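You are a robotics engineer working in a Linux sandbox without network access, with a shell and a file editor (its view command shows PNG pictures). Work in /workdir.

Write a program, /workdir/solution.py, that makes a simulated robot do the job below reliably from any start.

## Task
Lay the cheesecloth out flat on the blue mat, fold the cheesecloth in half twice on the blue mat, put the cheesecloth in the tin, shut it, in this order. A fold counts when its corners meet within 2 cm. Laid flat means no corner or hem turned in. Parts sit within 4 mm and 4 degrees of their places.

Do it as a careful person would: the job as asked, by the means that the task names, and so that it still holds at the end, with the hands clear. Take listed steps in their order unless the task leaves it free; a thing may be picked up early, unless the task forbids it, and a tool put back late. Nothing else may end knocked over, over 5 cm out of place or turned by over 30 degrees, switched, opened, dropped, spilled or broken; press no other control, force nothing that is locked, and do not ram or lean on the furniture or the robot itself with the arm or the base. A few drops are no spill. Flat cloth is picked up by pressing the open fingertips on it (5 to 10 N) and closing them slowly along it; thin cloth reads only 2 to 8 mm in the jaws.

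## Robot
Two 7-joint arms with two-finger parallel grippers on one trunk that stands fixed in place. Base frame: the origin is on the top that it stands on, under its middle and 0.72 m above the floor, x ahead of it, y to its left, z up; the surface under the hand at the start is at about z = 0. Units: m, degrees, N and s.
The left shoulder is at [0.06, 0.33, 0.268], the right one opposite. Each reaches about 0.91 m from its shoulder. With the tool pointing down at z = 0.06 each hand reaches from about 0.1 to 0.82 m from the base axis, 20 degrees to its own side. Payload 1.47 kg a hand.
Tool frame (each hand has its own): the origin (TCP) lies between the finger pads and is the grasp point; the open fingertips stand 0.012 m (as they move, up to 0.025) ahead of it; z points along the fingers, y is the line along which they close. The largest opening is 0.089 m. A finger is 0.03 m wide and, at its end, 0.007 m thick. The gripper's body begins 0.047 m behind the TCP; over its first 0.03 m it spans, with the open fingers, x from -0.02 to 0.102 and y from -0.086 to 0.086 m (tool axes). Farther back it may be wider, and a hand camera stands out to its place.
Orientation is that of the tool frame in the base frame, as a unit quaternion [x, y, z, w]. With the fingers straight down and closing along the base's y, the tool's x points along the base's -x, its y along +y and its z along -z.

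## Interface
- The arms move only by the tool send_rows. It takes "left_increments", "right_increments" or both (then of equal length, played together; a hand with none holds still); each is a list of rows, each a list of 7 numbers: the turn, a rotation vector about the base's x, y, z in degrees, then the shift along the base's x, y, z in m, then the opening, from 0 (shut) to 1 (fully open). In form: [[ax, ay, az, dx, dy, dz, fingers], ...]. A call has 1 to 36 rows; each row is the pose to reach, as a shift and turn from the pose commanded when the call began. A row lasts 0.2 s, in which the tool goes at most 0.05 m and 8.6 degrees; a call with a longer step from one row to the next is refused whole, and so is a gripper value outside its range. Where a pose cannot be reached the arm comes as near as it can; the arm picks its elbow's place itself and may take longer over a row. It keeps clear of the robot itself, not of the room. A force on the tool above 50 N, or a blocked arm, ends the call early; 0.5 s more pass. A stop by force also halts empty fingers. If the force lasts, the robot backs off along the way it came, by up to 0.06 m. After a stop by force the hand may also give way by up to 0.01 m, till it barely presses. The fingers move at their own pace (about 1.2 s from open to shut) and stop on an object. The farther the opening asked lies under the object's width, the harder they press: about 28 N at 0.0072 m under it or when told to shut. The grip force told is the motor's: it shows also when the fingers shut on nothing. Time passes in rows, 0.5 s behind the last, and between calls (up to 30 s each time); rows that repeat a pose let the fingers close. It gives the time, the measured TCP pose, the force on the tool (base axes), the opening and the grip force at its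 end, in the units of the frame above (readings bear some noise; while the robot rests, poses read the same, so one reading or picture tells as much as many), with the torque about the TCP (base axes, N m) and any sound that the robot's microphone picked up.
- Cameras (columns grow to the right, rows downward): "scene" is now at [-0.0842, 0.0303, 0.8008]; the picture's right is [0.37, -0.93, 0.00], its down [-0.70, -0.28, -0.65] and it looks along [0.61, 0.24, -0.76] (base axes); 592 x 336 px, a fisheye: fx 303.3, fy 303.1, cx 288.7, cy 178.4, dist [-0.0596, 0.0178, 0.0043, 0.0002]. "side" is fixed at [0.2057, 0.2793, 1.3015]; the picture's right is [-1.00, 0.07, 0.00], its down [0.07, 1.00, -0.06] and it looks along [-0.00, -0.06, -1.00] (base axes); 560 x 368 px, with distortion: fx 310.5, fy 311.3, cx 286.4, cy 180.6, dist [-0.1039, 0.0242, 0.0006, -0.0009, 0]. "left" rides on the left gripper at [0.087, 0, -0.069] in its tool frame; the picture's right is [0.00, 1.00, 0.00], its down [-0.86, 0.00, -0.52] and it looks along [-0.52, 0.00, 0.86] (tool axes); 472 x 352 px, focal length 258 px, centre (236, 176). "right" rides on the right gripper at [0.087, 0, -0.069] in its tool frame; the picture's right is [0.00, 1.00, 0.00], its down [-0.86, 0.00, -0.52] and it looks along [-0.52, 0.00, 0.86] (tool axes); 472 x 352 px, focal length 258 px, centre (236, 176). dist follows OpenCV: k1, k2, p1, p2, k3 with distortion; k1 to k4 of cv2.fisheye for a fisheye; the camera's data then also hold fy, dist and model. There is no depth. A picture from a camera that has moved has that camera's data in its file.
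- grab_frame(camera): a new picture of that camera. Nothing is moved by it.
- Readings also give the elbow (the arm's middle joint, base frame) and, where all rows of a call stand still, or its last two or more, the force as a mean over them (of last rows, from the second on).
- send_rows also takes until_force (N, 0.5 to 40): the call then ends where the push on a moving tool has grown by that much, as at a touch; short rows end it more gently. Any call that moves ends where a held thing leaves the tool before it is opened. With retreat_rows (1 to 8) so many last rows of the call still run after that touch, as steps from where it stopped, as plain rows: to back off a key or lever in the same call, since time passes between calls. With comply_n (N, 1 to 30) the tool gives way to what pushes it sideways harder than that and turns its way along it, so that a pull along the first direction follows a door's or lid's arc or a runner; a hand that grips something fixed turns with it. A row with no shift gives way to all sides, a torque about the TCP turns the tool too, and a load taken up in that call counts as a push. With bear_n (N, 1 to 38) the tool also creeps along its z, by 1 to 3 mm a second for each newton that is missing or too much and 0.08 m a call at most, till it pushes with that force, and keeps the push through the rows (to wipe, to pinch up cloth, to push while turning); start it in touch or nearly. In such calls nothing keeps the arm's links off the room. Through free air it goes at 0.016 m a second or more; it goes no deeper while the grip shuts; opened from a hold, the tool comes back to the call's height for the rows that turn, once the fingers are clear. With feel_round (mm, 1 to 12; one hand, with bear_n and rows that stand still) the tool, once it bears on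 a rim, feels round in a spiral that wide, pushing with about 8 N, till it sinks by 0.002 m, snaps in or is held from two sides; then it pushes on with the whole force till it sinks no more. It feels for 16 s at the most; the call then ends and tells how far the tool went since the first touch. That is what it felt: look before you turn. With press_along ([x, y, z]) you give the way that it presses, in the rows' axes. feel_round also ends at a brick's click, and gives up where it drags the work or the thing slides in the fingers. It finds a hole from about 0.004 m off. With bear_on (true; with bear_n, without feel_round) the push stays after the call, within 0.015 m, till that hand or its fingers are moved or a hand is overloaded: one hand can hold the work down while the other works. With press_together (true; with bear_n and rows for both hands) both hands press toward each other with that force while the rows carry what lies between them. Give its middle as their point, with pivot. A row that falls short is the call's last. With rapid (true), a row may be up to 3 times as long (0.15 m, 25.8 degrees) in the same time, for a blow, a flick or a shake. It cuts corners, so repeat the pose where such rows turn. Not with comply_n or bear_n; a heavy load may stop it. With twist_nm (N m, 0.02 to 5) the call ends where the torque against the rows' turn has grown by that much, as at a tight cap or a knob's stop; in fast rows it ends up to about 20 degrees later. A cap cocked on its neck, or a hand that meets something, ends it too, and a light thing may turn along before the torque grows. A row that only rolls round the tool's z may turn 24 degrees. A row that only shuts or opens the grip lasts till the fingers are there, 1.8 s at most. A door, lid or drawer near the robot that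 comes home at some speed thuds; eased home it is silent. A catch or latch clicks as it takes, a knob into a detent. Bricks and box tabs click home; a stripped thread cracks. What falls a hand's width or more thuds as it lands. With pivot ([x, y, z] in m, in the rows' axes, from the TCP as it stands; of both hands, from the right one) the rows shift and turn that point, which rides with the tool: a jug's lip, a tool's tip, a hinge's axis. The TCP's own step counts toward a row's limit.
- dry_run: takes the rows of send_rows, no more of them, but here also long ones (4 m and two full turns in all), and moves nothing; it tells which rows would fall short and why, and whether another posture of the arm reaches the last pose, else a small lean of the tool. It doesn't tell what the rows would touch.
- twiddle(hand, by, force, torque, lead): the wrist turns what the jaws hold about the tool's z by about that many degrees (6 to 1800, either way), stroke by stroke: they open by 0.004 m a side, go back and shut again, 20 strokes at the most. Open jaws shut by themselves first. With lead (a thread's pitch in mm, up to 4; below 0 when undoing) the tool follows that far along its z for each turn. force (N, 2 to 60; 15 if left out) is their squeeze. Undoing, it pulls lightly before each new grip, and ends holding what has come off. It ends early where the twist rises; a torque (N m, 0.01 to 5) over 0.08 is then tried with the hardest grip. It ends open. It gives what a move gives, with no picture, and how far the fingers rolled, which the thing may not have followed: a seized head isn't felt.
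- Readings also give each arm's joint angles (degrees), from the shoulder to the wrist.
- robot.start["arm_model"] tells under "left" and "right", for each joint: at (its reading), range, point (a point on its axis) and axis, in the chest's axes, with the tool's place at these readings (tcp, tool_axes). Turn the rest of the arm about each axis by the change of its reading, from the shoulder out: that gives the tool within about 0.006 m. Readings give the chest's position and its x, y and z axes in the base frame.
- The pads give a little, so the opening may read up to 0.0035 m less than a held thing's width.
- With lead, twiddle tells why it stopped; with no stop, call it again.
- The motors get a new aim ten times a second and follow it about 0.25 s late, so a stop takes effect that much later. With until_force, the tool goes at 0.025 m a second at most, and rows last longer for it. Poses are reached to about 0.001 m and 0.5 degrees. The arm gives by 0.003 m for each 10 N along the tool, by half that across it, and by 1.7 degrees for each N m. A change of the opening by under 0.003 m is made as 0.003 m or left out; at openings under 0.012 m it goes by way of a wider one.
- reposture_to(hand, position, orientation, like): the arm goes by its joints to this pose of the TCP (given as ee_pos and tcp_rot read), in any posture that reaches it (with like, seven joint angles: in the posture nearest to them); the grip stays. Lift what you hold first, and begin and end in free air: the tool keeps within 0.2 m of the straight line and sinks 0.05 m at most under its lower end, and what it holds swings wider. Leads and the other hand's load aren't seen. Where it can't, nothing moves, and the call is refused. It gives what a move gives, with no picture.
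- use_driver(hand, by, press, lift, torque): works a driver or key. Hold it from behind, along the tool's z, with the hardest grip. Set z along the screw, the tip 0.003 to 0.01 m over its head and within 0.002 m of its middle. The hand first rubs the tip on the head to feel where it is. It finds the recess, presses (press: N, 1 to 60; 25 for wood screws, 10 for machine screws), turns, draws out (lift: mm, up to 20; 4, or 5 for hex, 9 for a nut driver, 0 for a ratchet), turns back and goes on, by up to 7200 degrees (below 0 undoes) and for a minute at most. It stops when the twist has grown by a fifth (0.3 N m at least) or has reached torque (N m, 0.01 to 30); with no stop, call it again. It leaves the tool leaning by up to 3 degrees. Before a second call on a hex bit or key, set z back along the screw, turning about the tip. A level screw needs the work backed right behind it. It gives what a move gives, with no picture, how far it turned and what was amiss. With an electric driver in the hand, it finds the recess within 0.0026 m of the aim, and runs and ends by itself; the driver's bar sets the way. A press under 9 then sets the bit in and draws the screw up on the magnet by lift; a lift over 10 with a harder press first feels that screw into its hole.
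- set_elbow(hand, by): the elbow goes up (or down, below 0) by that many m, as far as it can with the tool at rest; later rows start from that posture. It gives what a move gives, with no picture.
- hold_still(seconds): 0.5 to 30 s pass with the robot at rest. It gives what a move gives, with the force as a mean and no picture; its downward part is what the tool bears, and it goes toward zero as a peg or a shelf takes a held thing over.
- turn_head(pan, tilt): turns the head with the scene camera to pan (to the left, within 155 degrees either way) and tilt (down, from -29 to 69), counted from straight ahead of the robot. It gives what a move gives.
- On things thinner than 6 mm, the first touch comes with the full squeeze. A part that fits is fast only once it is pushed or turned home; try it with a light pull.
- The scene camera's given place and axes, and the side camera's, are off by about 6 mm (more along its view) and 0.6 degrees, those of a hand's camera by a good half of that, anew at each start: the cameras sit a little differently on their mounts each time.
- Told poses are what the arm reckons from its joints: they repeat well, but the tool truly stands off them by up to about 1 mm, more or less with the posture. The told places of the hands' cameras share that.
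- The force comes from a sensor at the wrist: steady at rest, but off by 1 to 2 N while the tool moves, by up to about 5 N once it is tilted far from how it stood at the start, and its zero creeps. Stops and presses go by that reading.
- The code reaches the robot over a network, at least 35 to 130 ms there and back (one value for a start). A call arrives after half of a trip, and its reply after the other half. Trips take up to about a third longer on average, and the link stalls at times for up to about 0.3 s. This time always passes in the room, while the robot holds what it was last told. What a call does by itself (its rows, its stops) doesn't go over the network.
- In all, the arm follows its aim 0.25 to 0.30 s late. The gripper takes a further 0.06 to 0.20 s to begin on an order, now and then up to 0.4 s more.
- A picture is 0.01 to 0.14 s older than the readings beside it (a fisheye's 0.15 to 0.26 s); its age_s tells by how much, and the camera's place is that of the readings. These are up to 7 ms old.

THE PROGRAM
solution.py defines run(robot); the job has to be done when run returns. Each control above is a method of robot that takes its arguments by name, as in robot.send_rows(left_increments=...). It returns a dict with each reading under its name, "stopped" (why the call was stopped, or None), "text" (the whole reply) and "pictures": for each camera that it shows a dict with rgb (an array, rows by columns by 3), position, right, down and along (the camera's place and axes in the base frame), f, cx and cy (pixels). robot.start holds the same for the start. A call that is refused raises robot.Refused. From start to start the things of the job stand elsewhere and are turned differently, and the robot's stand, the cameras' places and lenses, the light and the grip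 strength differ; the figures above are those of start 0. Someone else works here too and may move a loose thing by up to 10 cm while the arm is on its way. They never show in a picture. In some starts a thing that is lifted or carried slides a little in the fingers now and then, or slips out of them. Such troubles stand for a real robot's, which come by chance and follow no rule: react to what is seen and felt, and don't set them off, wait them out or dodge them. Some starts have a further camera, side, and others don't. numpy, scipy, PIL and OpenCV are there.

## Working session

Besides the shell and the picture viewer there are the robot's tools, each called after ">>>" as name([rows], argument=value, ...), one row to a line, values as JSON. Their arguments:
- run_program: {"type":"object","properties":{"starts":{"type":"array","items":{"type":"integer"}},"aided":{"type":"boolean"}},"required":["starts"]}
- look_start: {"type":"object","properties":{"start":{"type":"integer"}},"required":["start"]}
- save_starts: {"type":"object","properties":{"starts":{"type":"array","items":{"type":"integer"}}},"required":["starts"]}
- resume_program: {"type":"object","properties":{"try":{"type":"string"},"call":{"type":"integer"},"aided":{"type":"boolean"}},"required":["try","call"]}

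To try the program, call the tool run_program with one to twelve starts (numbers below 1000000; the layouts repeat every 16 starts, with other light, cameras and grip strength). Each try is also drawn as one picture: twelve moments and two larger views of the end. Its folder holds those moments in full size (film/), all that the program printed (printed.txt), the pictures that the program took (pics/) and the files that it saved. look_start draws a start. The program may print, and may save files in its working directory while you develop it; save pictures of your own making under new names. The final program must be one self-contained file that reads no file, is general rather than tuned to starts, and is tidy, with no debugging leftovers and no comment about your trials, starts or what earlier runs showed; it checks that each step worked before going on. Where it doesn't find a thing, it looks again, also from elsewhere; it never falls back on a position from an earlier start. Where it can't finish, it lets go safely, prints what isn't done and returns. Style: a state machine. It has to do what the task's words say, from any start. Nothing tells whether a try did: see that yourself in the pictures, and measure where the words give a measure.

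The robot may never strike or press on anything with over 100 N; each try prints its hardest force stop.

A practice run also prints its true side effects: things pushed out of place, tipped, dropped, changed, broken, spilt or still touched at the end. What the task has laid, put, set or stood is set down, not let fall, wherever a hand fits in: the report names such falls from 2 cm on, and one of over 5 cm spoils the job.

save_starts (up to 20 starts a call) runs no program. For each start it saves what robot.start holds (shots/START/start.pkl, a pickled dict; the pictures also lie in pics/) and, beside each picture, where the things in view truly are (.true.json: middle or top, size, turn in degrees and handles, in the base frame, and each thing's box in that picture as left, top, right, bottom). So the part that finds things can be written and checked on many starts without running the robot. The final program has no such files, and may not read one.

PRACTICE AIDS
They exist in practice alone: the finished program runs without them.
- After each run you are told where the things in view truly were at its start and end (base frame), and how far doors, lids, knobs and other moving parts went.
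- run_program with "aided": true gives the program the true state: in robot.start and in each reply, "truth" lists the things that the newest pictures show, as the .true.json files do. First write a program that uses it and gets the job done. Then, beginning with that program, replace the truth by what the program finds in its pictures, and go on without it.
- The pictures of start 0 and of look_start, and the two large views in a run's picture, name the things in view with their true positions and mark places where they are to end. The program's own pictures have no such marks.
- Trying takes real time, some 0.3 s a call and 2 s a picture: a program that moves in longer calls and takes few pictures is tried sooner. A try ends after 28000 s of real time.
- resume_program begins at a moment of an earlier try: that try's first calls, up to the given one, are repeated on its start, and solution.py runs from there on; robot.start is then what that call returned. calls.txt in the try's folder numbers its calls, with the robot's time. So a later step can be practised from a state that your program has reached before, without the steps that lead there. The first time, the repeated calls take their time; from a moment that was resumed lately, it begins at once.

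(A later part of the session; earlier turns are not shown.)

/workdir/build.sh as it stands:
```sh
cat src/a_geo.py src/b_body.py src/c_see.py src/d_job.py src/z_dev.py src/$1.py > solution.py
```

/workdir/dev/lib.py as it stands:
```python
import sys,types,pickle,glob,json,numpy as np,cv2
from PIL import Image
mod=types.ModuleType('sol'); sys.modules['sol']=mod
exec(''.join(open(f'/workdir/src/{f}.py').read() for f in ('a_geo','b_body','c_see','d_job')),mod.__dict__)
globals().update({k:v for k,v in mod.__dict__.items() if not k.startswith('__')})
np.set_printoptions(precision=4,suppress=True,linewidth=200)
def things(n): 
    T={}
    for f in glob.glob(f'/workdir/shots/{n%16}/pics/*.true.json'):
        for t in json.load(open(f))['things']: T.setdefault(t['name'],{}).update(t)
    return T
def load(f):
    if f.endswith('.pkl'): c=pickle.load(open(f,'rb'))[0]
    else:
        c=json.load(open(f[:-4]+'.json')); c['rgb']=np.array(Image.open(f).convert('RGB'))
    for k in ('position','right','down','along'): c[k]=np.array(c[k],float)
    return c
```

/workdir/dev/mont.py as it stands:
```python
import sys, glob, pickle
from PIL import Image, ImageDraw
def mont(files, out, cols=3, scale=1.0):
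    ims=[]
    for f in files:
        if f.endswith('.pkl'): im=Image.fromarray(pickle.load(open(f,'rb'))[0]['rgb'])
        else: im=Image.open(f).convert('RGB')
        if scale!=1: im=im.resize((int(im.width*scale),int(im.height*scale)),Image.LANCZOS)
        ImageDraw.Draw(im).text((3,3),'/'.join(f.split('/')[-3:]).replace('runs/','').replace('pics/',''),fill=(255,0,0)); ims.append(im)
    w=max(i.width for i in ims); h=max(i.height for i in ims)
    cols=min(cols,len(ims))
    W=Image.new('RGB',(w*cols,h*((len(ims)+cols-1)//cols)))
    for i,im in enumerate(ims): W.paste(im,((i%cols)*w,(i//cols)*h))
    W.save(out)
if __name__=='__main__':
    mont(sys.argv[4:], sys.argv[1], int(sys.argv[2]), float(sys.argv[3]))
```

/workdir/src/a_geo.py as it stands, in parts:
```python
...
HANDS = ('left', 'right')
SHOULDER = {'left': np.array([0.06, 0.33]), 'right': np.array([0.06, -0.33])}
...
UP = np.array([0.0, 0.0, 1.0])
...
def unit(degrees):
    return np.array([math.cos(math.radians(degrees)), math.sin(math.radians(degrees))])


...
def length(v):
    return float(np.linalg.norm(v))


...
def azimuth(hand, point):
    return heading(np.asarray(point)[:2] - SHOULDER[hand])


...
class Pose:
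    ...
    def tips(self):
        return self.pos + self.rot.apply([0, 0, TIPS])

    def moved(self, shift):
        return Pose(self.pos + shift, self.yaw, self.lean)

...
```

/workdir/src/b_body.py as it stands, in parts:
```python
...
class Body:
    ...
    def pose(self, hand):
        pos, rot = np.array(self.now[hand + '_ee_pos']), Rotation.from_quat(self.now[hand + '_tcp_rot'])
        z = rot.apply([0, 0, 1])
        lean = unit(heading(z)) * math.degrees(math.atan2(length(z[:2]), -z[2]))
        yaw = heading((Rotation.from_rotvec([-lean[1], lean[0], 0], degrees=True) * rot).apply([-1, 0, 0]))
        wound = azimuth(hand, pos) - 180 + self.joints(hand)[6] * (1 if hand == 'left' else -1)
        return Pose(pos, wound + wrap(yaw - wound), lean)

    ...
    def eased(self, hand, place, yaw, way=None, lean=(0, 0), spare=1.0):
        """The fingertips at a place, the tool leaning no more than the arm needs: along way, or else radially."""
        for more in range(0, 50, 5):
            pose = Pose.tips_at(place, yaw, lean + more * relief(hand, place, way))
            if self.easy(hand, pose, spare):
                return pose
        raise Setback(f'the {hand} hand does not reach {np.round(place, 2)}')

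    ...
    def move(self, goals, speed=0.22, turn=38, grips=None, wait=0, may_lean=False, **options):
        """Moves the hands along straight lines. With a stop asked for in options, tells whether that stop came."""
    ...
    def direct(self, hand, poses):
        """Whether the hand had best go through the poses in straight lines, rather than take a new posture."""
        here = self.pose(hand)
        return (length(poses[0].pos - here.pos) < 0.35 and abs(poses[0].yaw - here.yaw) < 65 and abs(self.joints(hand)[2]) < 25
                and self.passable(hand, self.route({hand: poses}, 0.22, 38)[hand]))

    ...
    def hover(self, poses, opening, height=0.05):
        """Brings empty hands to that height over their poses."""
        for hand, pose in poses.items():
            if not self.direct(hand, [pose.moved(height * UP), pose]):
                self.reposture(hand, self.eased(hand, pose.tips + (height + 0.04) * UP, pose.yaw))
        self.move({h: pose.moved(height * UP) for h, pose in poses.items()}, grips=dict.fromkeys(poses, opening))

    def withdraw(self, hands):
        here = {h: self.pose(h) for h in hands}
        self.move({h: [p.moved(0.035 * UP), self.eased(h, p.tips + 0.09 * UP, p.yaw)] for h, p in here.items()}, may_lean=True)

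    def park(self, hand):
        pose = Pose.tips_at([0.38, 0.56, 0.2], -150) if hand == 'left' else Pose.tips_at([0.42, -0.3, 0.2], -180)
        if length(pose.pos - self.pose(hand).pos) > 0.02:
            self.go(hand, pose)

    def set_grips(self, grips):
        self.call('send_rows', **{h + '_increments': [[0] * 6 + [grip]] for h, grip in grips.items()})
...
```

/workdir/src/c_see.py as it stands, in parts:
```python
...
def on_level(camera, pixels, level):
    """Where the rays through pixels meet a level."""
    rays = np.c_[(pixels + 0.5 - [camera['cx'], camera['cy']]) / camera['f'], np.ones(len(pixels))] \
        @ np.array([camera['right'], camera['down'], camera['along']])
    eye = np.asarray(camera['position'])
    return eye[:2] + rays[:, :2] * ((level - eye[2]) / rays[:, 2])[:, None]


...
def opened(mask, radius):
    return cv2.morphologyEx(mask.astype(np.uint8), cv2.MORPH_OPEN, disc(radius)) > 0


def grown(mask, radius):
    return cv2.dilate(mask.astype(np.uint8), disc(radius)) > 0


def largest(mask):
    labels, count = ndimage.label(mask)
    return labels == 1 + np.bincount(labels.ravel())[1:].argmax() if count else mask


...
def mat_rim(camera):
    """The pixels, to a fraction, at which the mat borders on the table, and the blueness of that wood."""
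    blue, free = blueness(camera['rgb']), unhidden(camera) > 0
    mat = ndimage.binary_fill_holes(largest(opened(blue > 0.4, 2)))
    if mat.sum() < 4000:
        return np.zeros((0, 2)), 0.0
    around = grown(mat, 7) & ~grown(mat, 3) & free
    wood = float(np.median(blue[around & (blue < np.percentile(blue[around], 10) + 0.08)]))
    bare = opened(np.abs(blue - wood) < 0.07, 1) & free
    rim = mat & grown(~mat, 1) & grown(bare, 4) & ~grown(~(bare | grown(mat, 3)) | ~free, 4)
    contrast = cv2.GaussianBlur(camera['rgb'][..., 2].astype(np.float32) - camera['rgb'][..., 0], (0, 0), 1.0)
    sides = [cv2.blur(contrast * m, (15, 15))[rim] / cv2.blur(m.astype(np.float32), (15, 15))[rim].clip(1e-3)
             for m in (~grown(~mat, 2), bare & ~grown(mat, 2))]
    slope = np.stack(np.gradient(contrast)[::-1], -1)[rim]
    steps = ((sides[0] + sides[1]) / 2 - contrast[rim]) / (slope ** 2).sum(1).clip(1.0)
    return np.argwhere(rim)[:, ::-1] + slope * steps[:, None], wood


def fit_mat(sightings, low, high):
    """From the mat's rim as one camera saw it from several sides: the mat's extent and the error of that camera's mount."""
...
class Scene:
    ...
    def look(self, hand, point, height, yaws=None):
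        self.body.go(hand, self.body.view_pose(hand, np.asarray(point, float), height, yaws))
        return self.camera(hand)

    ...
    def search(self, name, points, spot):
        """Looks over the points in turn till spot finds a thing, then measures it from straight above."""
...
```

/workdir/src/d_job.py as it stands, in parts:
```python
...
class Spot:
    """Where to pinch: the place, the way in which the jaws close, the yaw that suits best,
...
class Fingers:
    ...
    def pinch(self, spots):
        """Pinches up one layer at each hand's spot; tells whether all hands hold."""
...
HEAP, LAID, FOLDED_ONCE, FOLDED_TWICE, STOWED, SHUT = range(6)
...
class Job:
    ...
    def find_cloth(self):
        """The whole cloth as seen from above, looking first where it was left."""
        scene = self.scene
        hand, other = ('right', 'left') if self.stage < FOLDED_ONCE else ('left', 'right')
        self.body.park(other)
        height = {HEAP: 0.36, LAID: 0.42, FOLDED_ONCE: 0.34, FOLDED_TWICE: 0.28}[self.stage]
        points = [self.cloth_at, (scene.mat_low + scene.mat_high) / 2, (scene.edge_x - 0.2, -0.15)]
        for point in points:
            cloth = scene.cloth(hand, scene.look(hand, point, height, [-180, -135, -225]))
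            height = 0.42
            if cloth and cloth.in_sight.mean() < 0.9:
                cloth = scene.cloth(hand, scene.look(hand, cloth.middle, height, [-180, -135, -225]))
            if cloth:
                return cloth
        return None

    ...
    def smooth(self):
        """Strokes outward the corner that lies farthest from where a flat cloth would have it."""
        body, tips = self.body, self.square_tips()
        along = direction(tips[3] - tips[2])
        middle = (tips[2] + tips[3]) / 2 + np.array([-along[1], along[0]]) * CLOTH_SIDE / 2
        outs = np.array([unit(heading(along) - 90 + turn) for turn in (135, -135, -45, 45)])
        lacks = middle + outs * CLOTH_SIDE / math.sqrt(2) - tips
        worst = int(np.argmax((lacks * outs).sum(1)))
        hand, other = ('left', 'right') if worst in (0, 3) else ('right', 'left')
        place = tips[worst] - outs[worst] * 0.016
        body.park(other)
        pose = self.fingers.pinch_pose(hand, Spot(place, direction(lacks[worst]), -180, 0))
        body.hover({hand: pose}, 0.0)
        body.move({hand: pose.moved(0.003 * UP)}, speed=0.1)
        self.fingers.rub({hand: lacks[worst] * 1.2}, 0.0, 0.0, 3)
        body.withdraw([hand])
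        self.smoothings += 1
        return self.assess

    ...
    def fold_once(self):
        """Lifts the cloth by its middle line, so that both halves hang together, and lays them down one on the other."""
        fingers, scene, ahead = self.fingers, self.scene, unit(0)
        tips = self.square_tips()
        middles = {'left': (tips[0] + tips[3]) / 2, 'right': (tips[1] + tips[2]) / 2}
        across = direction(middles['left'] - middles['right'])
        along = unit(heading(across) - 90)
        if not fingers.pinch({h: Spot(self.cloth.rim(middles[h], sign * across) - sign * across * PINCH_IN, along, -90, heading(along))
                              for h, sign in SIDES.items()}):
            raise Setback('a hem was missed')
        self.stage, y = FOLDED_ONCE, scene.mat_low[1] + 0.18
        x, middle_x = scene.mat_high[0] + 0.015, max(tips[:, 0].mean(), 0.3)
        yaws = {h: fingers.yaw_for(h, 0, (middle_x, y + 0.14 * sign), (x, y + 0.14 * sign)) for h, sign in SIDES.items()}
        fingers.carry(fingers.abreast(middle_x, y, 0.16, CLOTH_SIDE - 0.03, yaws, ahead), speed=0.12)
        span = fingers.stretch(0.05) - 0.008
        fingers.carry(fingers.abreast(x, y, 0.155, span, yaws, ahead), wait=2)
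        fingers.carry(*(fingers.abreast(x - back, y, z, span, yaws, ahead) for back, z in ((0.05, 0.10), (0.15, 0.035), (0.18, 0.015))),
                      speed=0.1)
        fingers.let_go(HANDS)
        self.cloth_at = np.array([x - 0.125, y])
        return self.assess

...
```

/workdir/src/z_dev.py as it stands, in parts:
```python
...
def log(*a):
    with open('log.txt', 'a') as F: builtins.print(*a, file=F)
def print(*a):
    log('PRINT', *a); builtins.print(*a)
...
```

View /tmp/a.png

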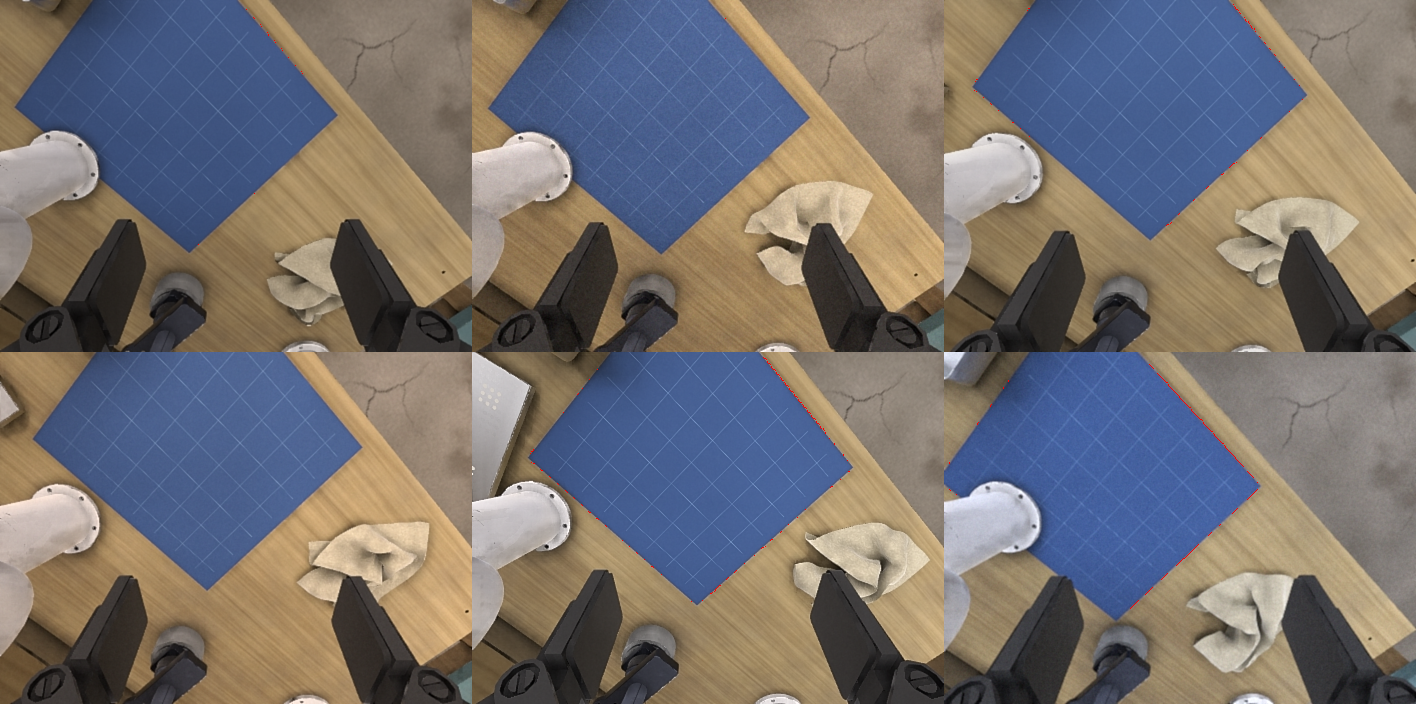

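```bash
cd /workdir && python3 - <<'EOF'
p='src/c_see.py'; s=open(p).read()
s=s.replace('''    mat = ndimage.binary_fill_holes(largest(opened(blue > 0.4, 2)))
    if mat.sum() < 4000:
        return np.zeros((0, 2)), 0.0
    around = grown(mat, 7) & ~grown(mat, 3) & free
    wood = float(np.median(blue[around & (blue < np.percentile(blue[around], 10) + 0.08)]))
    bare = opened(np.abs(blue - wood) < 0.07, 1) & free
    rim = mat & grown(~mat, 1) & grown(bare, 4) & ~grown(~(bare | grown(mat, 3)) | ~free, 4)
''','''    core = largest(opened((blue > 0.28) & free, 2))
    around = grown(core, 10) & ~grown(core, 6) & free
    if core.sum() < 4000 or not around.any():
        return np.zeros((0, 2)), 0.0
    wood = float(np.median(blue[around & (blue < np.percentile(blue[around], 15) + 0.09)]))
    mat = ndimage.binary_fill_holes((blue > (wood + np.median(blue[core])) / 2) & grown(core, 3))
    bare = (np.abs(blue - wood) < 0.1) & free
    rim = mat & grown(~mat, 1) & ~grown(opened(~(bare | grown(mat, 4)), 1) | ~free, 6)
''')
s=s.replace("for m in (~grown(~mat, 2), bare & ~grown(mat, 2))]","for m in (~grown(~mat, 3), bare & ~grown(mat, 3))]")
s=s.replace("cv2.blur(contrast * m, (15, 15))[rim] / cv2.blur(m.astype(np.float32), (15, 15))[rim]","cv2.blur(contrast * m, (17, 17))[rim] / cv2.blur(m.astype(np.float32), (17, 17))[rim]")
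open(p,'w').write(s)
EOF
cd dev && cat > t6.py <<'EOF'
from lib import *
import re
for d in sys.argv[1:]:
    n=int(re.search(r'start(\d+)',d).group(1)); m=np.array(things(n)['blue mat']['top'][:2])
    for h in HANDS:
        fs=sorted(glob.glob(f'{d}/p0*survey_{h}.pkl'))[:4]
        if not fs: continue
        S=[]; W=[]
        for f in fs: c=load(f); r,w=mat_rim(c); S.append((c,r)); W.append(round(w,3))
        lo,hi=np.percentile(on_level(S[0][0],S[0][1],.003),[1,99],axis=0)
        a,b,e=fit_mat(S,m-[.19,.2],m+[.19,.2])
        print(n,h,[len(s[1]) for s in S],W,'rough',((lo-m+[.19,.2])*1e3).round(),((hi-m-[.19,.2])*1e3).round(),'fit',((a-m+[.19,.2])*1e3).round(1),((b-m-[.19,.2])*1e3).round(1),(e[:3]*1e3).round(1),np.degrees(e[3:]).round(2))
EOF
python3 t6.py ../runs/013_start*; cd ..; python3 dev/mont.py /tmp/a.png 4 0.75 runs/013_start6/p00[1-8]*.pkl runs/013_start1/p012* runs/013_start1/p013* runs/013_start6/p013* $(ls runs/013_start1/film/* | tail -1); sed -n 46,70p runs/013_start1/moves.txt | cut -c1-300
```

```text
1 left [694, 422, 460, 515] [-0.24, -0.246, -0.25, -0.248] rough [0. 6.] [-3. -0.] fit [-0.2 -0. ] [ 0.  -0.4] [ 1.1  1.7 -8.2] [0.27 0.18 0.18]
1 right [407, 426, 488, 521] [-0.304, -0.312, -0.317, -0.313] rough [ 3. -1.] [5. 1.] fit [ 0.2 -0.4] [ 0.2 -0.8] [-0.1  0.9  2.7] [-0.23 -0.26  0.22]
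2 right [461, 573, 280, 359] [-0.421, -0.415, -0.418, -0.416] rough [4. 1.] [-1. -4.] fit [ 2.2 -0. ] [ 1.6 -0.8] [-0.   0.6 -5.9] [ 0.02  0.03 -0.01]
3 right [465, 576, 281, 361] [-0.448, -0.445, -0.445, -0.447] rough [ 3. -2.] [-2. -7.] fit [-0.4 -1.2] [-0.4 -1.4] [-0.   0.7 -6.5] [ 0.09 -0.12 -0.23]
4 right [474, 583, 280, 380] [-0.375, -0.371, -0.369, -0.373] rough [-2. -3.] [-1. -2.] fit [-0.6 -1.8] [-1.  -2.4] [-0.  -0.1  0.6] [ 0.01 -0.04  0.18]
5 right [487, 595, 279, 393] [-0.449, -0.447, -0.44, -0.447] rough [ 5. -1.] [-0. -6.] fit [-0.  -1.2] [-0.6 -1.8] [-0.1  0.9 -5.7] [-0.11 -0.22 -0.02]
6 left [775, 416, 459, 531] [-0.364, -0.369, -0.375, -0.368] rough [6. 5.] [5. 6.] fit [-0.3  0.2] [-0.8 -0.5] [6.2 0.6 2.6] [-0.46 -0.08  0.04]
6 right [525, 427, 490, 514] [-0.382, -0.39, -0.394, -0.386] rough [ 5. -2.] [ 2. -6.] fit [-0.3 -0.7] [-0.7 -1.1] [-3.7  2.6 -3.3] [ 0.1  -0.09 -0.04]
101.3 +0.8 send_rows move<pinch<take_with_left<take_side_corner | l [ 0.2582 -0.038   0.0287] -133 [ 0. -0.] g3.2 J[51, 8, 11, 140, -3, 32, 112] F[5.1, -4.3, -0.6]
104.3 +3.0 send_rows move<carry<lay | l [0.3672 0.2724 0.2887] -181 [-5.  0.] g2.9 J[41, -31, -23, 128, -10, 86, 21] F[0.3, 0.0, -0.2] | r [0.3734 0.0796 0.2909] -181 [ 0. -0.] g2.6 J[30, 8, 25, 94, -4, 79, 56] F[0.3, -0.4, -0.4]
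105.8 +1.5 send_rows move<stretch<lay | l [0.3675 0.2823 0.2893] -181 [-5.  0.] g2.9 J[40, -32, -24, 128, -11, 86, 20] F[0.0, -2.3, 0.0] | r [0.3731 0.0692 0.2913] -181 [ 0. -0.] g2.6 J[29, 6, 25, 96, -3, 78, 55] F[0.1, 1.8, -0.1] stopped in row 4 (left hand): the force on the tool changed by as muc
107.8 +2.0 send_rows move<carry<lay | l [0.4897 0.3289 0.2424] -181 [0. 0.] g2.9 J[38, -11, -35, 120, -7, 69, 5] F[0.0, -0.1, -0.1] | r [0.4907 0.1208 0.2422] -181 [ 0. -0.] g2.6 J[32, 33, 22, 67, -12, 82, 54] F[0.2, -0.1, -0.2]
112.5 +4.7 send_rows move<carry<lay | l [0.1621 0.3287 0.0302] -181 [-35.   0.] g2.9 J[33, -20, -37, 168, -12, 64, 9] F[0.4, -0.3, 0.4] | r [0.1447 0.1208 0.0304] -181 [-0.  0.] g2.6 J[49, 17, 30, 130, -13, 36, 90] F[0.3, 0.0, -0.1]
113.8 +1.3 send_rows move<carry<lay | l [0.1626 0.3284 0.0125] -181 [-35.   0.] g2.9 J[35, -14, -38, 169, -10, 58, 7] F[-2.6, 1.1, 16.8] | r [0.1453 0.1222 0.009 ] -181 [-0.  0.] g2.6 J[51, 20, 28, 131, -17, 33, 92] F[0.4, -0.2, 0.0]
116.2 +2.4 send_rows rub<lay | l [0.1648 0.349  0.0114] -181 [-35.  -0.] g40.0 J[32, -13, -40, 168, -13, 58, 5] F[1.4, -0.9, 6.0] | r [0.1454 0.102  0.0081] -181 [ 0. -0.] g40.3 J[49, 17, 28, 135, -16, 31, 91] F[0.2, -0.2, -0.3]
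117.6 +1.4 send_rows move<withdraw<lay | l [0.1623 0.3486 0.0998] -181 [-34.  -6.] g39.7 J[24, -37, -36, 164, -14, 84, 5] F[0.4, 0.0, 0.0] | r [0.1453 0.1017 0.098 ] -181 [-0.  0.] g40.3 J[46, 4, 34, 132, -3, 45, 81] F[0.4, -0.5, -0.2]
119.7 +2.1 reposture_to reposture<go<park<find_cloth<assess | l [0.3805 0.56   0.2   ] -150 [ 0. -0.] g39.7 J[-34, -14, -2, 132, 0, 62, -6] F[0.2, -0.1, 0.1]
121.3 +1.6 send_rows set_grips<go<park<find_cloth<assess | l [0.3804 0.5599 0.2   ] -150 [0. 0.] g89.0 J[-34, -14, -2, 132, 0, 62, -6] F[0.2, -0.1, 0.2]
123.2 +1.9 reposture_to reposture<go<look<find_cloth<assess | r [0.291  0.2244 0.3071] -180 [15. -0.] g40.3 J[73, 21, 1, 75, -15, 80, 76] F[0.3, -0.1, 0.0]
124.9 +1.7 send_rows set_grips<go<look<find_cloth<assess | r [0.2905 0.2248 0.3068] -180 [15.  0.] g89.0 J[73, 21, 1, 75, -15, 80, 76] F[0.2, -0.3, -0.3]
124.9 +0.0 grab_frame picture<camera<look<find_cloth<assess
127.2 +2.3 reposture_to reposture<hover<smooth | r [0.1462 0.0984 0.0967] -245 [-0.  0.] g89.0 J[77, 2, 2, 133, 0, 44, 144] F[0.3, -0.2, -0.1]
128.6 +1.4 send_rows move<hover<smooth | r [0.1465 0.0985 0.0579] -245 [-0. -0.] g8.3 J[76, 7, 2, 134, -1, 38, 144] F[-0.1, -0.3, -0.3]
129.8 +1.2 send_rows move<smooth | r [0.1473 0.0986 0.0096] -245 [0. 0.] g0.0 J[76, 14, 2, 136, -1, 30, 144] F[0.5, -0.2, 0.2]
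131.8 +2.0 send_rows rub<smooth | r [0.1285 0.0907 0.0037] -245 [0. 0.] g0.0 J[78, 13, 3, 138, -2, 28, 147] F[1.4, 0.3, 2.7]
133.0 +1.2 send_rows move<withdraw<smooth | r [0.1281 0.0897 0.092 ] -245 [ 0. -0.] g0.0 J[77, 1, 4, 135, 0, 44, 146] F[0.2, -0.1, -0.5]
135.4 +2.4 send_rows move<go<look<find_cloth<assess | r [0.3456 0.1614 0.3259] -225 [-0.  0.] g89.0 J[62, 20, -3, 71, 1, 89, 104] F[0.1, -0.2, 0.4]
135.4 +0.0 grab_frame picture<camera<look<find_cloth<assess
138.5 +3.1 reposture_to reposture<go<park<smooth | r [ 0.42   -0.3004  0.2004] -180 [0. 0.] g89.0 J[5, -21, 0, 138, 0, 63, 5] F[0.4, 0.0, -0.2]
140.9 +2.4 send_rows move<hover<smooth | l [0.1492 0.3671 0.0689] -179 [-29.  -0.] g0.0 J[-19, -39, 10, 173, 1, 73, -11] F[0.1, 0.3, 0.1] left hand out of reach, approached as far as the arm can: row 8 (row 8: the arm would meet the robot's body; short by 0.013 m and 2.0 degrees)
141.7 +0.8 send_rows move<smooth | l [0.1492 0.3671 0.066 ] -179 [-29.  -0.] g0.0 J[-19, -38, 10, 174, 1, 72, -11] F[0.1, 0.1, 0.0] left hand out of reach, approached as far as the arm can: row 1 (row 1: the arm would meet the robot's body; short by 0.014 m and 0.0 degrees)
142.6 +0.9 send_rows move<withdraw<free_hands<recover | l [0.1491 0.3672 0.0719] -179 [-29.  -0.] g0.0 J[-19, -40, 10, 173, 1, 74, -11] F[0.0, 0.2, 0.0] left hand out of reach, approached as far as the arm can: row 1 (row 1: the arm would meet the robot's body; short by 0.029 m and 0.0 degrees)
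144.0 +1.4 send_rows move<withdraw<free_hands<give_up | l [0.1493 0.3676 0.1617] -179 [-41. -17.] g0.0 J[-23, -27, 0, 154, 0, 98, -22] F[0.2, 0.0, -0.3]
```

View /tmp/a.png

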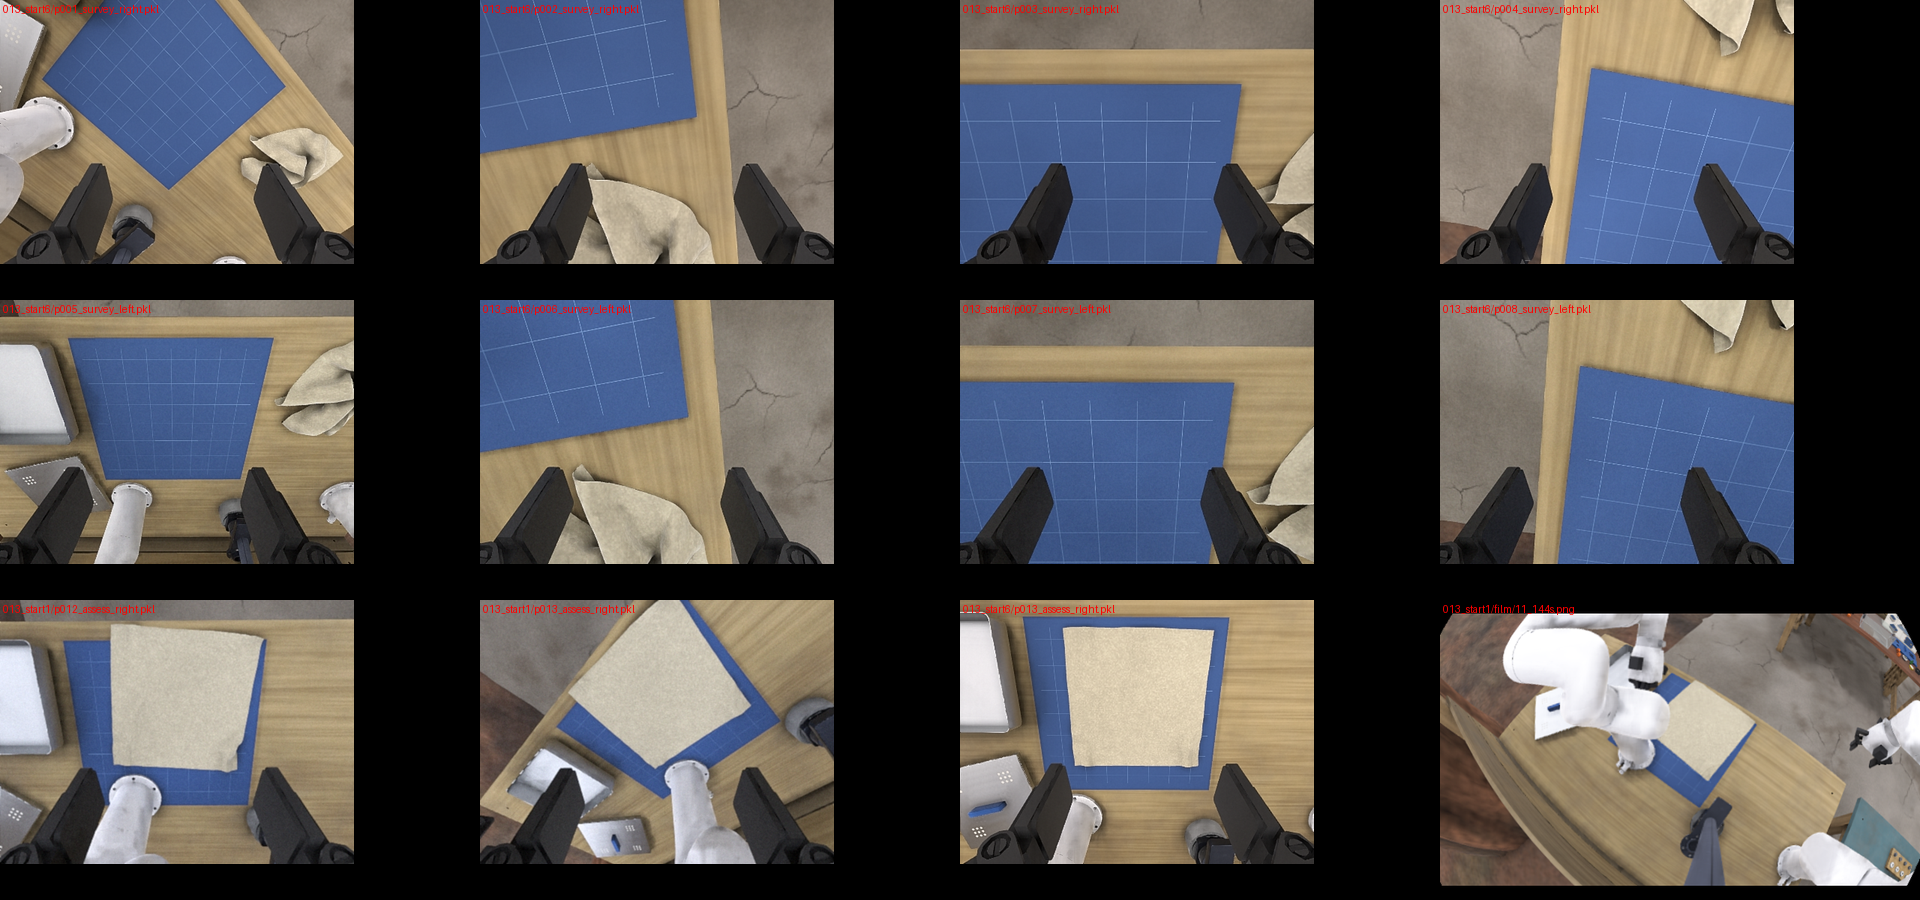

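```bash
cd /workdir && python3 - <<'EOF'
p='src/b_body.py'; s=open(p).read()
s=s.replace('''        for hand, pose in poses.items():
            if not self.direct(hand, [pose.moved(height * UP), pose]):
''','''        for hand, pose in sorted(poses.items(), key=lambda item: length(item[1].pos - self.pose(item[0]).pos)):
            if not self.direct(hand, [pose.moved(height * UP), pose]):
''')
a=s.index('    def withdraw(self'); b=s.index('    def park(self')
s=s[:a]+'''    def withdraw(self, hands):
        """Lifts open hands clear, and away from their own arm's foot where they are close to it."""
        goals = {}
        for hand in hands:
            here = self.pose(hand)
            away = np.r_[unit(azimuth(hand, here.tips)), 0] * max(0, 0.16 - length(here.tips[:2] - SHOULDER[hand]))
            goals[hand] = [here.moved(0.035 * UP + 0.3 * away), self.eased(hand, here.tips + 0.09 * UP + away, here.yaw)]
        self.move(goals, may_lean=True)

'''+s[b:]
open(p,'w').write(s)
p='src/d_job.py'; s=open(p).read()
s=s.replace('''        for point in points:
            cloth = scene.cloth(hand, scene.look(hand, point, height, [-180, -135, -225]))
            height = 0.42
            if cloth and cloth.in_sight.mean() < 0.9:
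                cloth = scene.cloth(hand, scene.look(hand, cloth.middle, height, [-180, -135, -225]))
''','''        yaws = [-180, -135, -225] if self.stage == HEAP else [-180]
        for point in points:
            cloth = scene.cloth(hand, scene.look(hand, point, height, yaws))
            height += 0.03
            if cloth and cloth.in_sight.mean() < 0.97:
                cloth = scene.cloth(hand, scene.look(hand, cloth.middle, height, yaws))
''')
s=s.replace('''        worst = int(np.argmax((lacks * outs).sum(1)))
''','''        worst = int(np.argmax((lacks * outs).sum(1) - (np.linalg.norm(tips - SHOULDER['left'], axis=1) < 0.13)))
''')
s=s.replace('''        place = tips[worst] - outs[worst] * 0.016
        body.park(other)
''','''        place = tips[worst] - outs[worst] * 0.016
        self.smoothings += 1
        body.park(other)
''').replace('''        body.withdraw([hand])
        self.smoothings += 1
''','''        body.withdraw([hand])
''')
s=s.replace('''        if not fingers.pinch({h: Spot(self.cloth.rim(middles[h]''','''        self.body.park('right')
        if not fingers.pinch({h: Spot(self.cloth.rim(middles[h]''')
open(p,'w').write(s)
p='src/b_body.py'; s=open(p).read()
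s=s.replace("for hand, pose in sorted(poses.items(), key=lambda item: length(item[1].pos - self.pose(item[0]).pos)):","for hand, pose in poses.items():")
open(p,'w').write(s)
EOF
sh build.sh x4 && export OMP_NUM_THREADS=1 && (echo 1 6 13 4 | tr ' ' '\n' | xargs -P2 -I{} sh -c 'python3 dev/mock.py {} 2>&1 | tail -5 | tr "\n" " " | sed "s/^/{}: /"; echo')
```

```text
1: The cloth lies folded in the shut tin. ['check_shut'] 14 
6: The cloth lies folded in the shut tin. ['check_shut'] 15 
13: The cloth lies folded in the shut tin. ['check_shut'] 14 
4: The cloth lies folded in the shut tin. ['check_shut'] 17 
```

>>> run_program(starts=[6,1,2,3,4,5], aided=true)

```text
start 6: the program ran to its end; ended at 273 s after 129 calls; force stops 0; side effects: none; picture: runs/014_start6/film.png
truly, at the start (base frame, m): cheesecloth middle [0.391, -0.155, 0.019], its own corners [[0.297, -0.158, 0.002], [0.332, -0.068, 0.001], [0.385, -0.034, 0.001], [0.516, -0.242, 0.001]], 36% lying open; blue mat top [0.325, 0.2, 0.003], turned 90.0 degrees; tin top [0.402, 0.54, 0.004], turned 90.0 degrees; tin lid middle [0.097, 0.535, 0.02], turned 104.0 degrees
truly, at the end (base frame, m): cheesecloth middle [0.252, 0.172, 0.015], its own corners [[0.251, 0.086, 0.004], [0.263, 0.158, 0.013], [0.236, 0.172, 0.006], [0.201, 0.272, 0.004]], 24% lying open; blue mat top [0.325, 0.2, 0.003], turned 90.0 degrees; tin top [0.402, 0.54, 0.004], turned 90.0 degrees; tin lid middle [0.097, 0.535, 0.02], turned 104.0 degrees; tin middle [0.402, 0.54, 0.025], turned 90.0 degrees
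assess: the cloth does not lie as it should
assess: the cloth does not lie as it should
Not done: lay the cloth out flat, fold it once, fold it again, put it in the tin, shut the tin
['give_up'] 898

start 1: the program ran to its end; ended at 267 s after 125 calls; force stops 0; side effects: strain cloth is still touched; picture: runs/014_start1/film.png
truly, at the start (base frame, m): cheesecloth middle [0.208, -0.137, 0.018], its own corners [[0.127, -0.19, 0.001], [0.116, -0.099, 0.001], [0.158, -0.024, 0.002], [0.363, -0.167, 0.001]], 37% lying open; blue mat top [0.225, 0.25, 0.003], turned 90.0 degrees; tin top [0.302, 0.59, 0.004], turned 90.0 degrees; tin lid middle [0.007, 0.719, 0.02], turned -37.0 degrees; tin middle [0.302, 0.59, 0.025], turned 90.0 degrees
truly, at the end (base frame, m): cheesecloth middle [0.244, 0.255, 0.008], its own corners [[0.33, 0.316, 0.004], [0.416, 0.163, 0.004], [0.131, 0.092, 0.004], [0.134, 0.315, 0.024]], 74% lying open; blue mat top [0.225, 0.25, 0.003], turned 90.0 degrees; tin top [0.302, 0.59, 0.004], turned 90.0 degrees; tin lid middle [0.007, 0.719, 0.02], turned -37.0 degrees; tin middle [0.302, 0.59, 0.025], turned 90.0 degrees
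assess: the cloth does not lie as it should
assess: the cloth does not lie as it should
Not done: lay the cloth out flat, fold it once, fold it again, put it in the tin, shut the tin
['give_up'] 849

start 2: the program ran to its end; ended at 204 s after 94 calls; force stops 0; side effects: none; picture: runs/014_start2/film.png
truly, at the start (base frame, m): cheesecloth middle [0.231, -0.187, 0.016], its own corners [[0.134, -0.193, 0.004], [0.153, -0.105, 0.001], [0.207, -0.071, 0.001], [0.358, -0.258, 0.002]], 36% lying open; blue mat top [0.275, 0.25, 0.003], turned 90.0 degrees; tin top [0.352, 0.59, 0.004], turned 90.0 degrees; tin lid middle [0.025, 0.634, 0.02], turned 78.0 degrees; tin middle [0.352, 0.59, 0.025], turned 90.0 degrees
truly, at the end (base frame, m): cheesecloth middle [0.36, 0.298, 0.012], its own corners [[0.418, 0.379, 0.004], [0.427, 0.374, 0.004], [0.417, 0.326, 0.018], [0.423, 0.248, 0.019]], 28% lying open; blue mat top [0.275, 0.25, 0.003], turned 90.0 degrees; tin top [0.352, 0.59, 0.004], turned 90.0 degrees; tin lid middle [0.025, 0.634, 0.02], turned 78.0 degrees; tin middle [0.352, 0.59, 0.025], turned 90.0 degrees
assess: the cloth does not lie as it should
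draw_out: the right arm cannot go straight to [0.3  0.38 0.08]
Not done: lay the cloth out flat, fold it once, fold it again, put it in the tin, shut the tin
['give_up'] 541

start 3: the program ran to its end; ended at 220 s after 96 calls; force stops 0; side effects: strain cloth is still touched; picture: runs/014_start3/film.png
truly, at the start (base frame, m): cheesecloth middle [0.307, -0.122, 0.019], its own corners [[0.234, -0.184, 0.001], [0.236, -0.085, 0.001], [0.239, -0.028, 0.008], [0.46, -0.141, 0.002]], 37% lying open; blue mat top [0.275, 0.25, 0.003], turned 90.0 degrees; tin top [0.352, 0.59, 0.004], turned 90.0 degrees; tin lid middle [0.002, 0.628, 0.02], turned 73.0 degrees; tin middle [0.352, 0.59, 0.025], turned 90.0 degrees
truly, at the end (base frame, m): cheesecloth middle [0.354, 0.297, 0.012], its own corners [[0.413, 0.383, 0.004], [0.415, 0.381, 0.008], [0.387, 0.298, 0.008], [0.451, 0.246, 0.004]], 30% lying open; blue mat top [0.275, 0.25, 0.003], turned 90.0 degrees; tin top [0.352, 0.59, 0.004], turned 90.0 degrees; tin lid middle [0.002, 0.628, 0.02], turned 73.0 degrees; tin middle [0.352, 0.59, 0.025], turned 90.0 degrees
assess: the cloth does not lie as it should
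draw_out: the right arm cannot go straight to [0.3  0.37 0.06]
give_up: the right arm cannot go straight to [0.3  0.37 0.04]
Not done: lay the cloth out flat, fold it once, fold it again, put it in the tin, shut the tin
['give_up'] 593

start 4: the program ran to its end; ended at 268 s after 126 calls; force stops 0; side effects: none; picture: runs/014_start4/film.png
truly, at the start (base frame, m): cheesecloth middle [0.307, -0.13, 0.018], its own corners [[0.217, -0.14, 0.001], [0.213, -0.053, 0.001], [0.297, -0.02, 0.001], [0.443, -0.204, 0.001]], 36% lying open; blue mat top [0.325, 0.25, 0.003], turned 90.0 degrees; tin top [0.402, 0.59, 0.004], turned 90.0 degrees; tin lid middle [-0.012, 0.582, 0.02], turned 94.0 degrees; tin middle [0.402, 0.59, 0.025], turned 90.0 degrees
truly, at the end (base frame, m): cheesecloth middle [0.331, 0.21, 0.007], its own corners [[0.188, 0.351, 0.004], [0.482, 0.333, 0.004], [0.474, 0.124, 0.004], [0.206, 0.145, 0.004]], 78% lying open; blue mat top [0.325, 0.25, 0.003], turned 90.0 degrees; tin top [0.402, 0.59, 0.004], turned 90.0 degrees; tin lid middle [-0.012, 0.582, 0.02], turned 94.0 degrees; tin middle [0.402, 0.59, 0.025], turned 90.0 degrees
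assess: the cloth does not lie as it should
assess: the cloth does not lie as it should
Not done: lay the cloth out flat, fold it once, fold it again, put it in the tin, shut the tin
['give_up'] 807

start 5: the program ran to its end; ended at 206 s after 90 calls; force stops 1, the hardest at 66 N; side effects: none; picture: runs/014_start5/film.png
truly, at the start (base frame, m): cheesecloth middle [0.374, -0.121, 0.015], its own corners [[0.289, -0.142, 0.009], [0.271, -0.061, 0.001], [0.341, -0.014, 0.001], [0.516, -0.133, 0.012]], 34% lying open; blue mat top [0.325, 0.25, 0.003], turned 90.0 degrees; tin top [0.402, 0.59, 0.004], turned 90.0 degrees; tin lid middle [0.088, 0.622, 0.02], turned 164.0 degrees
truly, at the end (base frame, m): cheesecloth middle [0.348, 0.25, 0.007], its own corners [[0.198, 0.122, 0.006], [0.295, 0.35, 0.004], [0.501, 0.314, 0.004], [0.492, 0.124, 0.004]], 74% lying open; blue mat top [0.325, 0.25, 0.003], turned 90.0 degrees; tin top [0.402, 0.59, 0.004], turned 90.0 degrees; tin lid middle [0.088, 0.622, 0.02], turned 164.0 degrees; tin middle [0.402, 0.59, 0.025], turned 90.0 degrees
lay: stopped in row 14 (left hand): the force on the tool passed its limit at 66 N (the readings are from after the stop) (hand on the other arm); the commanded pose is now the measured one
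assess: the cloth does not lie as it should
Not done: lay the cloth out flat, fold it once, fold it again, put it in the tin, shut the tin
['give_up'] 681
```

```bash
cd /workdir && cat > dev/brief.sh <<'EOF'
# brief.sh run-dir [from-state] : condensed log
sed -n "/== ${2:-assess} (stage ${3:-1}/,\$p" $1/log.txt | grep -v "^     C(\|== recover\|PRINT \[" | sed 's/ top 0.0000)/)/; s/, /,/g; s/(stage /(/; s/; call//' | cut -c1-${4:-190}
EOF
for n in 6 1 2 3 4 5; do echo "--- $n"; sh dev/brief.sh runs/014_start$n lay 0 | awk '{print} /^PRINT/{exit}' | grep -v "== \|span"; done
```

```text
--- 6
124.0 pic 13 assess own [[0.197,0.327,0.005],[0.491,0.326,0.005],[0.491,0.032,0.004],[0.198,0.036,0.004]] open 0.98 top 0.014
     B([0.3437 0.179 ] yaw 179.6 0.2994 x 0.2962) fill 0.981 sight 1.00 sides [0.292 0.29  0.291 0.292]
     pinch {'left': 0.0028,'right': 0.0028}
165.1 pic 14 assess own [[0.478,0.334,0.004],[0.48,0.333,0.005],[0.481,0.036,0.005],[0.477,0.036,0.004]] open 0.5 top 0.016
     B([0.4053 0.1847] yaw 89.8 0.3020 x 0.1577) fill 0.971 sight 1.00 sides [0.15  0.3   0.151 0.296]
167.9 pic 15 fold_twice own [[0.478,0.334,0.004],[0.48,0.333,0.005],[0.481,0.036,0.005],[0.477,0.036,0.004]] open 0.5 top 0.016
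     B([0.4029 0.1429] yaw 88.7 0.2128 x 0.1625) fill 0.761 sight 0.54 sides [0.176 0.21  0.157 0.133]
     scoop 0.002
173.4 pic 16 scooped own [[0.476,0.329,0.004],[0.478,0.327,0.005],[0.471,0.034,0.005],[0.472,0.035,0.004]] open 0.5 top 0.039
177.7 pic 17 fold_twice own [[0.476,0.329,0.004],[0.478,0.327,0.005],[0.465,0.242,0.015],[0.467,0.165,0.006]] open 0.31 top 0.087
     B([0.3923 0.226 ] yaw 179.6 0.2083 x 0.2070) fill 0.688 sight 0.73 sides [0.156 0.165 0.17  0.206]
179.7 pic 18 land own [[0.479,0.33,0.004],[0.481,0.327,0.005],[0.458,0.256,0.011],[0.462,0.18,0.006]] open 0.29 top 0.033
184.8 pic 19 assess own [[0.48,0.33,0.004],[0.481,0.327,0.005],[0.459,0.257,0.01],[0.464,0.18,0.006]] open 0.29 top 0.039
     B([0.4073 0.2403] yaw 86.5 0.1897 x 0.1716) fill 0.821 sight 1.00 sides [0.149 0.147 0.153 0.185]
PRINT assess: the cloth does not lie as it should
--- 1
123.6 pic 12 assess own [[0.151,0.376,0.005],[0.442,0.352,0.003],[0.417,0.06,0.011],[0.126,0.087,0.004]] open 0.99 top 0.012
     B([0.285  0.2179] yaw 84.3 0.3028 x 0.3010) fill 0.962 sight 0.97 sides [0.291 0.29  0.292 0.298]
124.6 pic 13 assess own [[0.151,0.376,0.005],[0.442,0.352,0.003],[0.417,0.06,0.011],[0.126,0.087,0.004]] open 0.99 top 0.012
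     B([0.285  0.2186] yaw 84.5 0.3028 x 0.3014) fill 0.964 sight 0.96 sides [0.291 0.29  0.293 0.297]
     pinch {'left': 0.0029,'right': 0.0029}
160.5 pic 14 assess own [[0.368,0.386,0.004],[0.382,0.382,0.006],[0.382,0.086,0.012],[0.376,0.09,0.004]] open 0.5 top 0.019
     B([0.304 0.235] yaw 90.0 0.3060 x 0.1640) fill 0.971 sight 1.00 sides [0.155 0.303 0.153 0.298]
PRINT assess: the cloth does not lie as it should
--- 2
133.4 pic 12 assess own [[0.149,0.373,0.004],[0.44,0.375,0.007],[0.441,0.08,0.004],[0.15,0.081,0.004]] open 0.98 top 0.013
     B([0.2956 0.2272] yaw 179.8 0.2981 x 0.2971) fill 0.980 sight 1.00 sides [0.289 0.29  0.289 0.293]
     pinch {'left': 0.0028,'right': 0.0028}
172.8 pic 13 assess own [[0.422,0.388,0.004],[0.431,0.385,0.004],[0.432,0.089,0.004],[0.427,0.09,0.004]] open 0.5 top 0.02
     B([0.3573 0.2372] yaw 89.8 0.3070 x 0.1577) fill 0.966 sight 1.00 sides [0.15  0.305 0.15  0.295]
175.7 pic 14 fold_twice own [[0.422,0.388,0.004],[0.431,0.385,0.004],[0.432,0.089,0.004],[0.427,0.09,0.004]] open 0.5 top 0.02
     B([0.3541 0.2018] yaw 89.4 0.2268 x 0.1624) fill 0.775 sight 0.59 sides [0.178 0.224 0.157 0.146]
     scoop 0.0019
181.6 pic 15 scooped own [[0.418,0.379,0.004],[0.427,0.374,0.004],[0.418,0.087,0.005],[0.425,0.091,0.004]] open 0.47 top 0.048
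185.3 pic 16 fold_twice own [[0.418,0.379,0.004],[0.427,0.374,0.004],[0.42,0.314,0.034],[0.426,0.226,0.004]] open 0.3 top 0.092
     B([0.3547 0.2897] yaw 160.3 0.2284 x 0.2095) fill 0.639 sight 0.73 sides [0.159 0.149 0.218 0.211]
188.2 pic 17 land own [[0.418,0.379,0.004],[0.427,0.374,0.004],[0.417,0.327,0.018],[0.424,0.248,0.019]] open 0.28 top 0.05
193.6 pic 18 assess own [[0.418,0.379,0.004],[0.427,0.374,0.004],[0.417,0.326,0.018],[0.423,0.248,0.019]] open 0.28 top 0.039
     B([0.3591 0.2903] yaw 89.1 0.1791 x 0.1769) fill 0.825 sight 1.00 sides [0.152 0.14  0.156 0.172]
PRINT assess: the cloth does not lie as it should
--- 3
130.0 pic 12 assess own [[0.147,0.372,0.007],[0.439,0.376,0.006],[0.439,0.083,0.012],[0.152,0.082,0.004]] open 0.98 top 0.016
     B([0.294 0.227] yaw 180.0 0.2980 x 0.2960) fill 0.981 sight 1.00 sides [0.291 0.287 0.287 0.293]
     pinch {'left': 0.0023,'right': 0.0029}
175.9 pic 13 assess own [[0.427,0.389,0.004],[0.43,0.386,0.009],[0.431,0.093,0.012],[0.428,0.091,0.004]] open 0.53 top 0.017
     B([0.355  0.2385] yaw 90.0 0.3050 x 0.1560) fill 0.977 sight 1.00 sides [0.149 0.304 0.15  0.296]
178.8 pic 14 fold_twice own [[0.427,0.389,0.004],[0.43,0.386,0.009],[0.431,0.093,0.012],[0.428,0.091,0.004]] open 0.53 top 0.017
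     B([0.3531 0.2043] yaw 89.4 0.2299 x 0.1604) fill 0.781 sight 0.59 sides [0.175 0.227 0.156 0.145]
     scoop 0.002
185.5 pic 15 scooped own [[0.421,0.377,0.004],[0.425,0.373,0.009],[0.419,0.091,0.012],[0.424,0.099,0.004]] open 0.47 top 0.044
189.1 pic 16 fold_twice own [[0.422,0.377,0.004],[0.425,0.374,0.009],[0.403,0.305,0.014],[0.463,0.224,0.004]] open 0.31 top 0.082
     B([0.3502 0.2596] yaw 91.0 0.2316 x 0.2085) fill 0.664 sight 0.75 sides [0.154 0.161 0.183 0.228]
191.2 pic 17 land own [[0.422,0.377,0.004],[0.425,0.374,0.009],[0.399,0.3,0.015],[0.461,0.247,0.004]] open 0.29 top 0.037
196.0 pic 18 assess own [[0.422,0.377,0.004],[0.425,0.374,0.009],[0.397,0.294,0.013],[0.459,0.248,0.004]] open 0.3 top 0.036
     B([0.3633 0.2759] yaw 89.6 0.2010 x 0.1879) fill 0.742 sight 1.00 sides [0.15  0.143 0.162 0.196]
PRINT assess: the cloth does not lie as it should
--- 4
122.1 pic 12 assess own [[0.196,0.375,0.005],[0.491,0.375,0.006],[0.491,0.083,0.004],[0.197,0.083,0.004]] open 0.98 top 0.012
     B([0.3456 0.2298] yaw 179.8 0.2982 x 0.2961) fill 0.979 sight 1.00 sides [0.292 0.29  0.29  0.29 ]
     pinch {'left': 0.0024,'right': 0.0027}
164.9 pic 13 assess own [[0.475,0.38,0.004],[0.481,0.378,0.007],[0.483,0.085,0.005],[0.476,0.082,0.004]] open 0.51 top 0.019
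     B([0.4063 0.2302] yaw 89.8 0.3070 x 0.1577) fill 0.962 sight 1.00 sides [0.151 0.305 0.153 0.294]
167.0 pic 14 fold_twice own [[0.475,0.38,0.004],[0.481,0.378,0.007],[0.483,0.085,0.005],[0.476,0.082,0.004]] open 0.51 top 0.019
     B([0.4037 0.1934] yaw 89.1 0.2248 x 0.1629) fill 0.769 sight 0.59 sides [0.178 0.223 0.159 0.141]
     scoop 0.002
172.7 pic 15 scooped own [[0.475,0.379,0.004],[0.482,0.377,0.007],[0.466,0.087,0.006],[0.467,0.091,0.004]] open 0.5 top 0.043
176.2 pic 16 fold_twice own [[0.475,0.379,0.004],[0.482,0.377,0.007],[0.452,0.264,0.031],[0.502,0.202,0.004]] open 0.35 top 0.08
     B([0.3984 0.2612] yaw 88.0 0.2406 x 0.2093) fill 0.672 sight 0.76 sides [0.158 0.181 0.178 0.235]
178.5 pic 17 land own [[0.476,0.379,0.004],[0.482,0.377,0.007],[0.466,0.323,0.02],[0.486,0.227,0.004]] open 0.31 top 0.045
183.2 pic 18 assess own [[0.476,0.379,0.004],[0.482,0.377,0.007],[0.469,0.332,0.011],[0.491,0.23,0.004]] open 0.32 top 0.043
     B([0.4072 0.2734] yaw 87.5 0.2168 x 0.1695) fill 0.798 sight 1.00 sides [0.151 0.151 0.15  0.214]
PRINT assess: the cloth does not lie as it should
--- 5
105.5 note ['stopped in row 14 (left hand): the force on the tool passed its limit at 66 N (the readings are from after the stop) (hand on the other arm); the commanded pose is now the measu
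PRINT lay: stopped in row 14 (left hand): the force on the tool passed its limit at 66 N (the readings are from after the stop) (hand on the other arm); the commanded pose is now the measure
```

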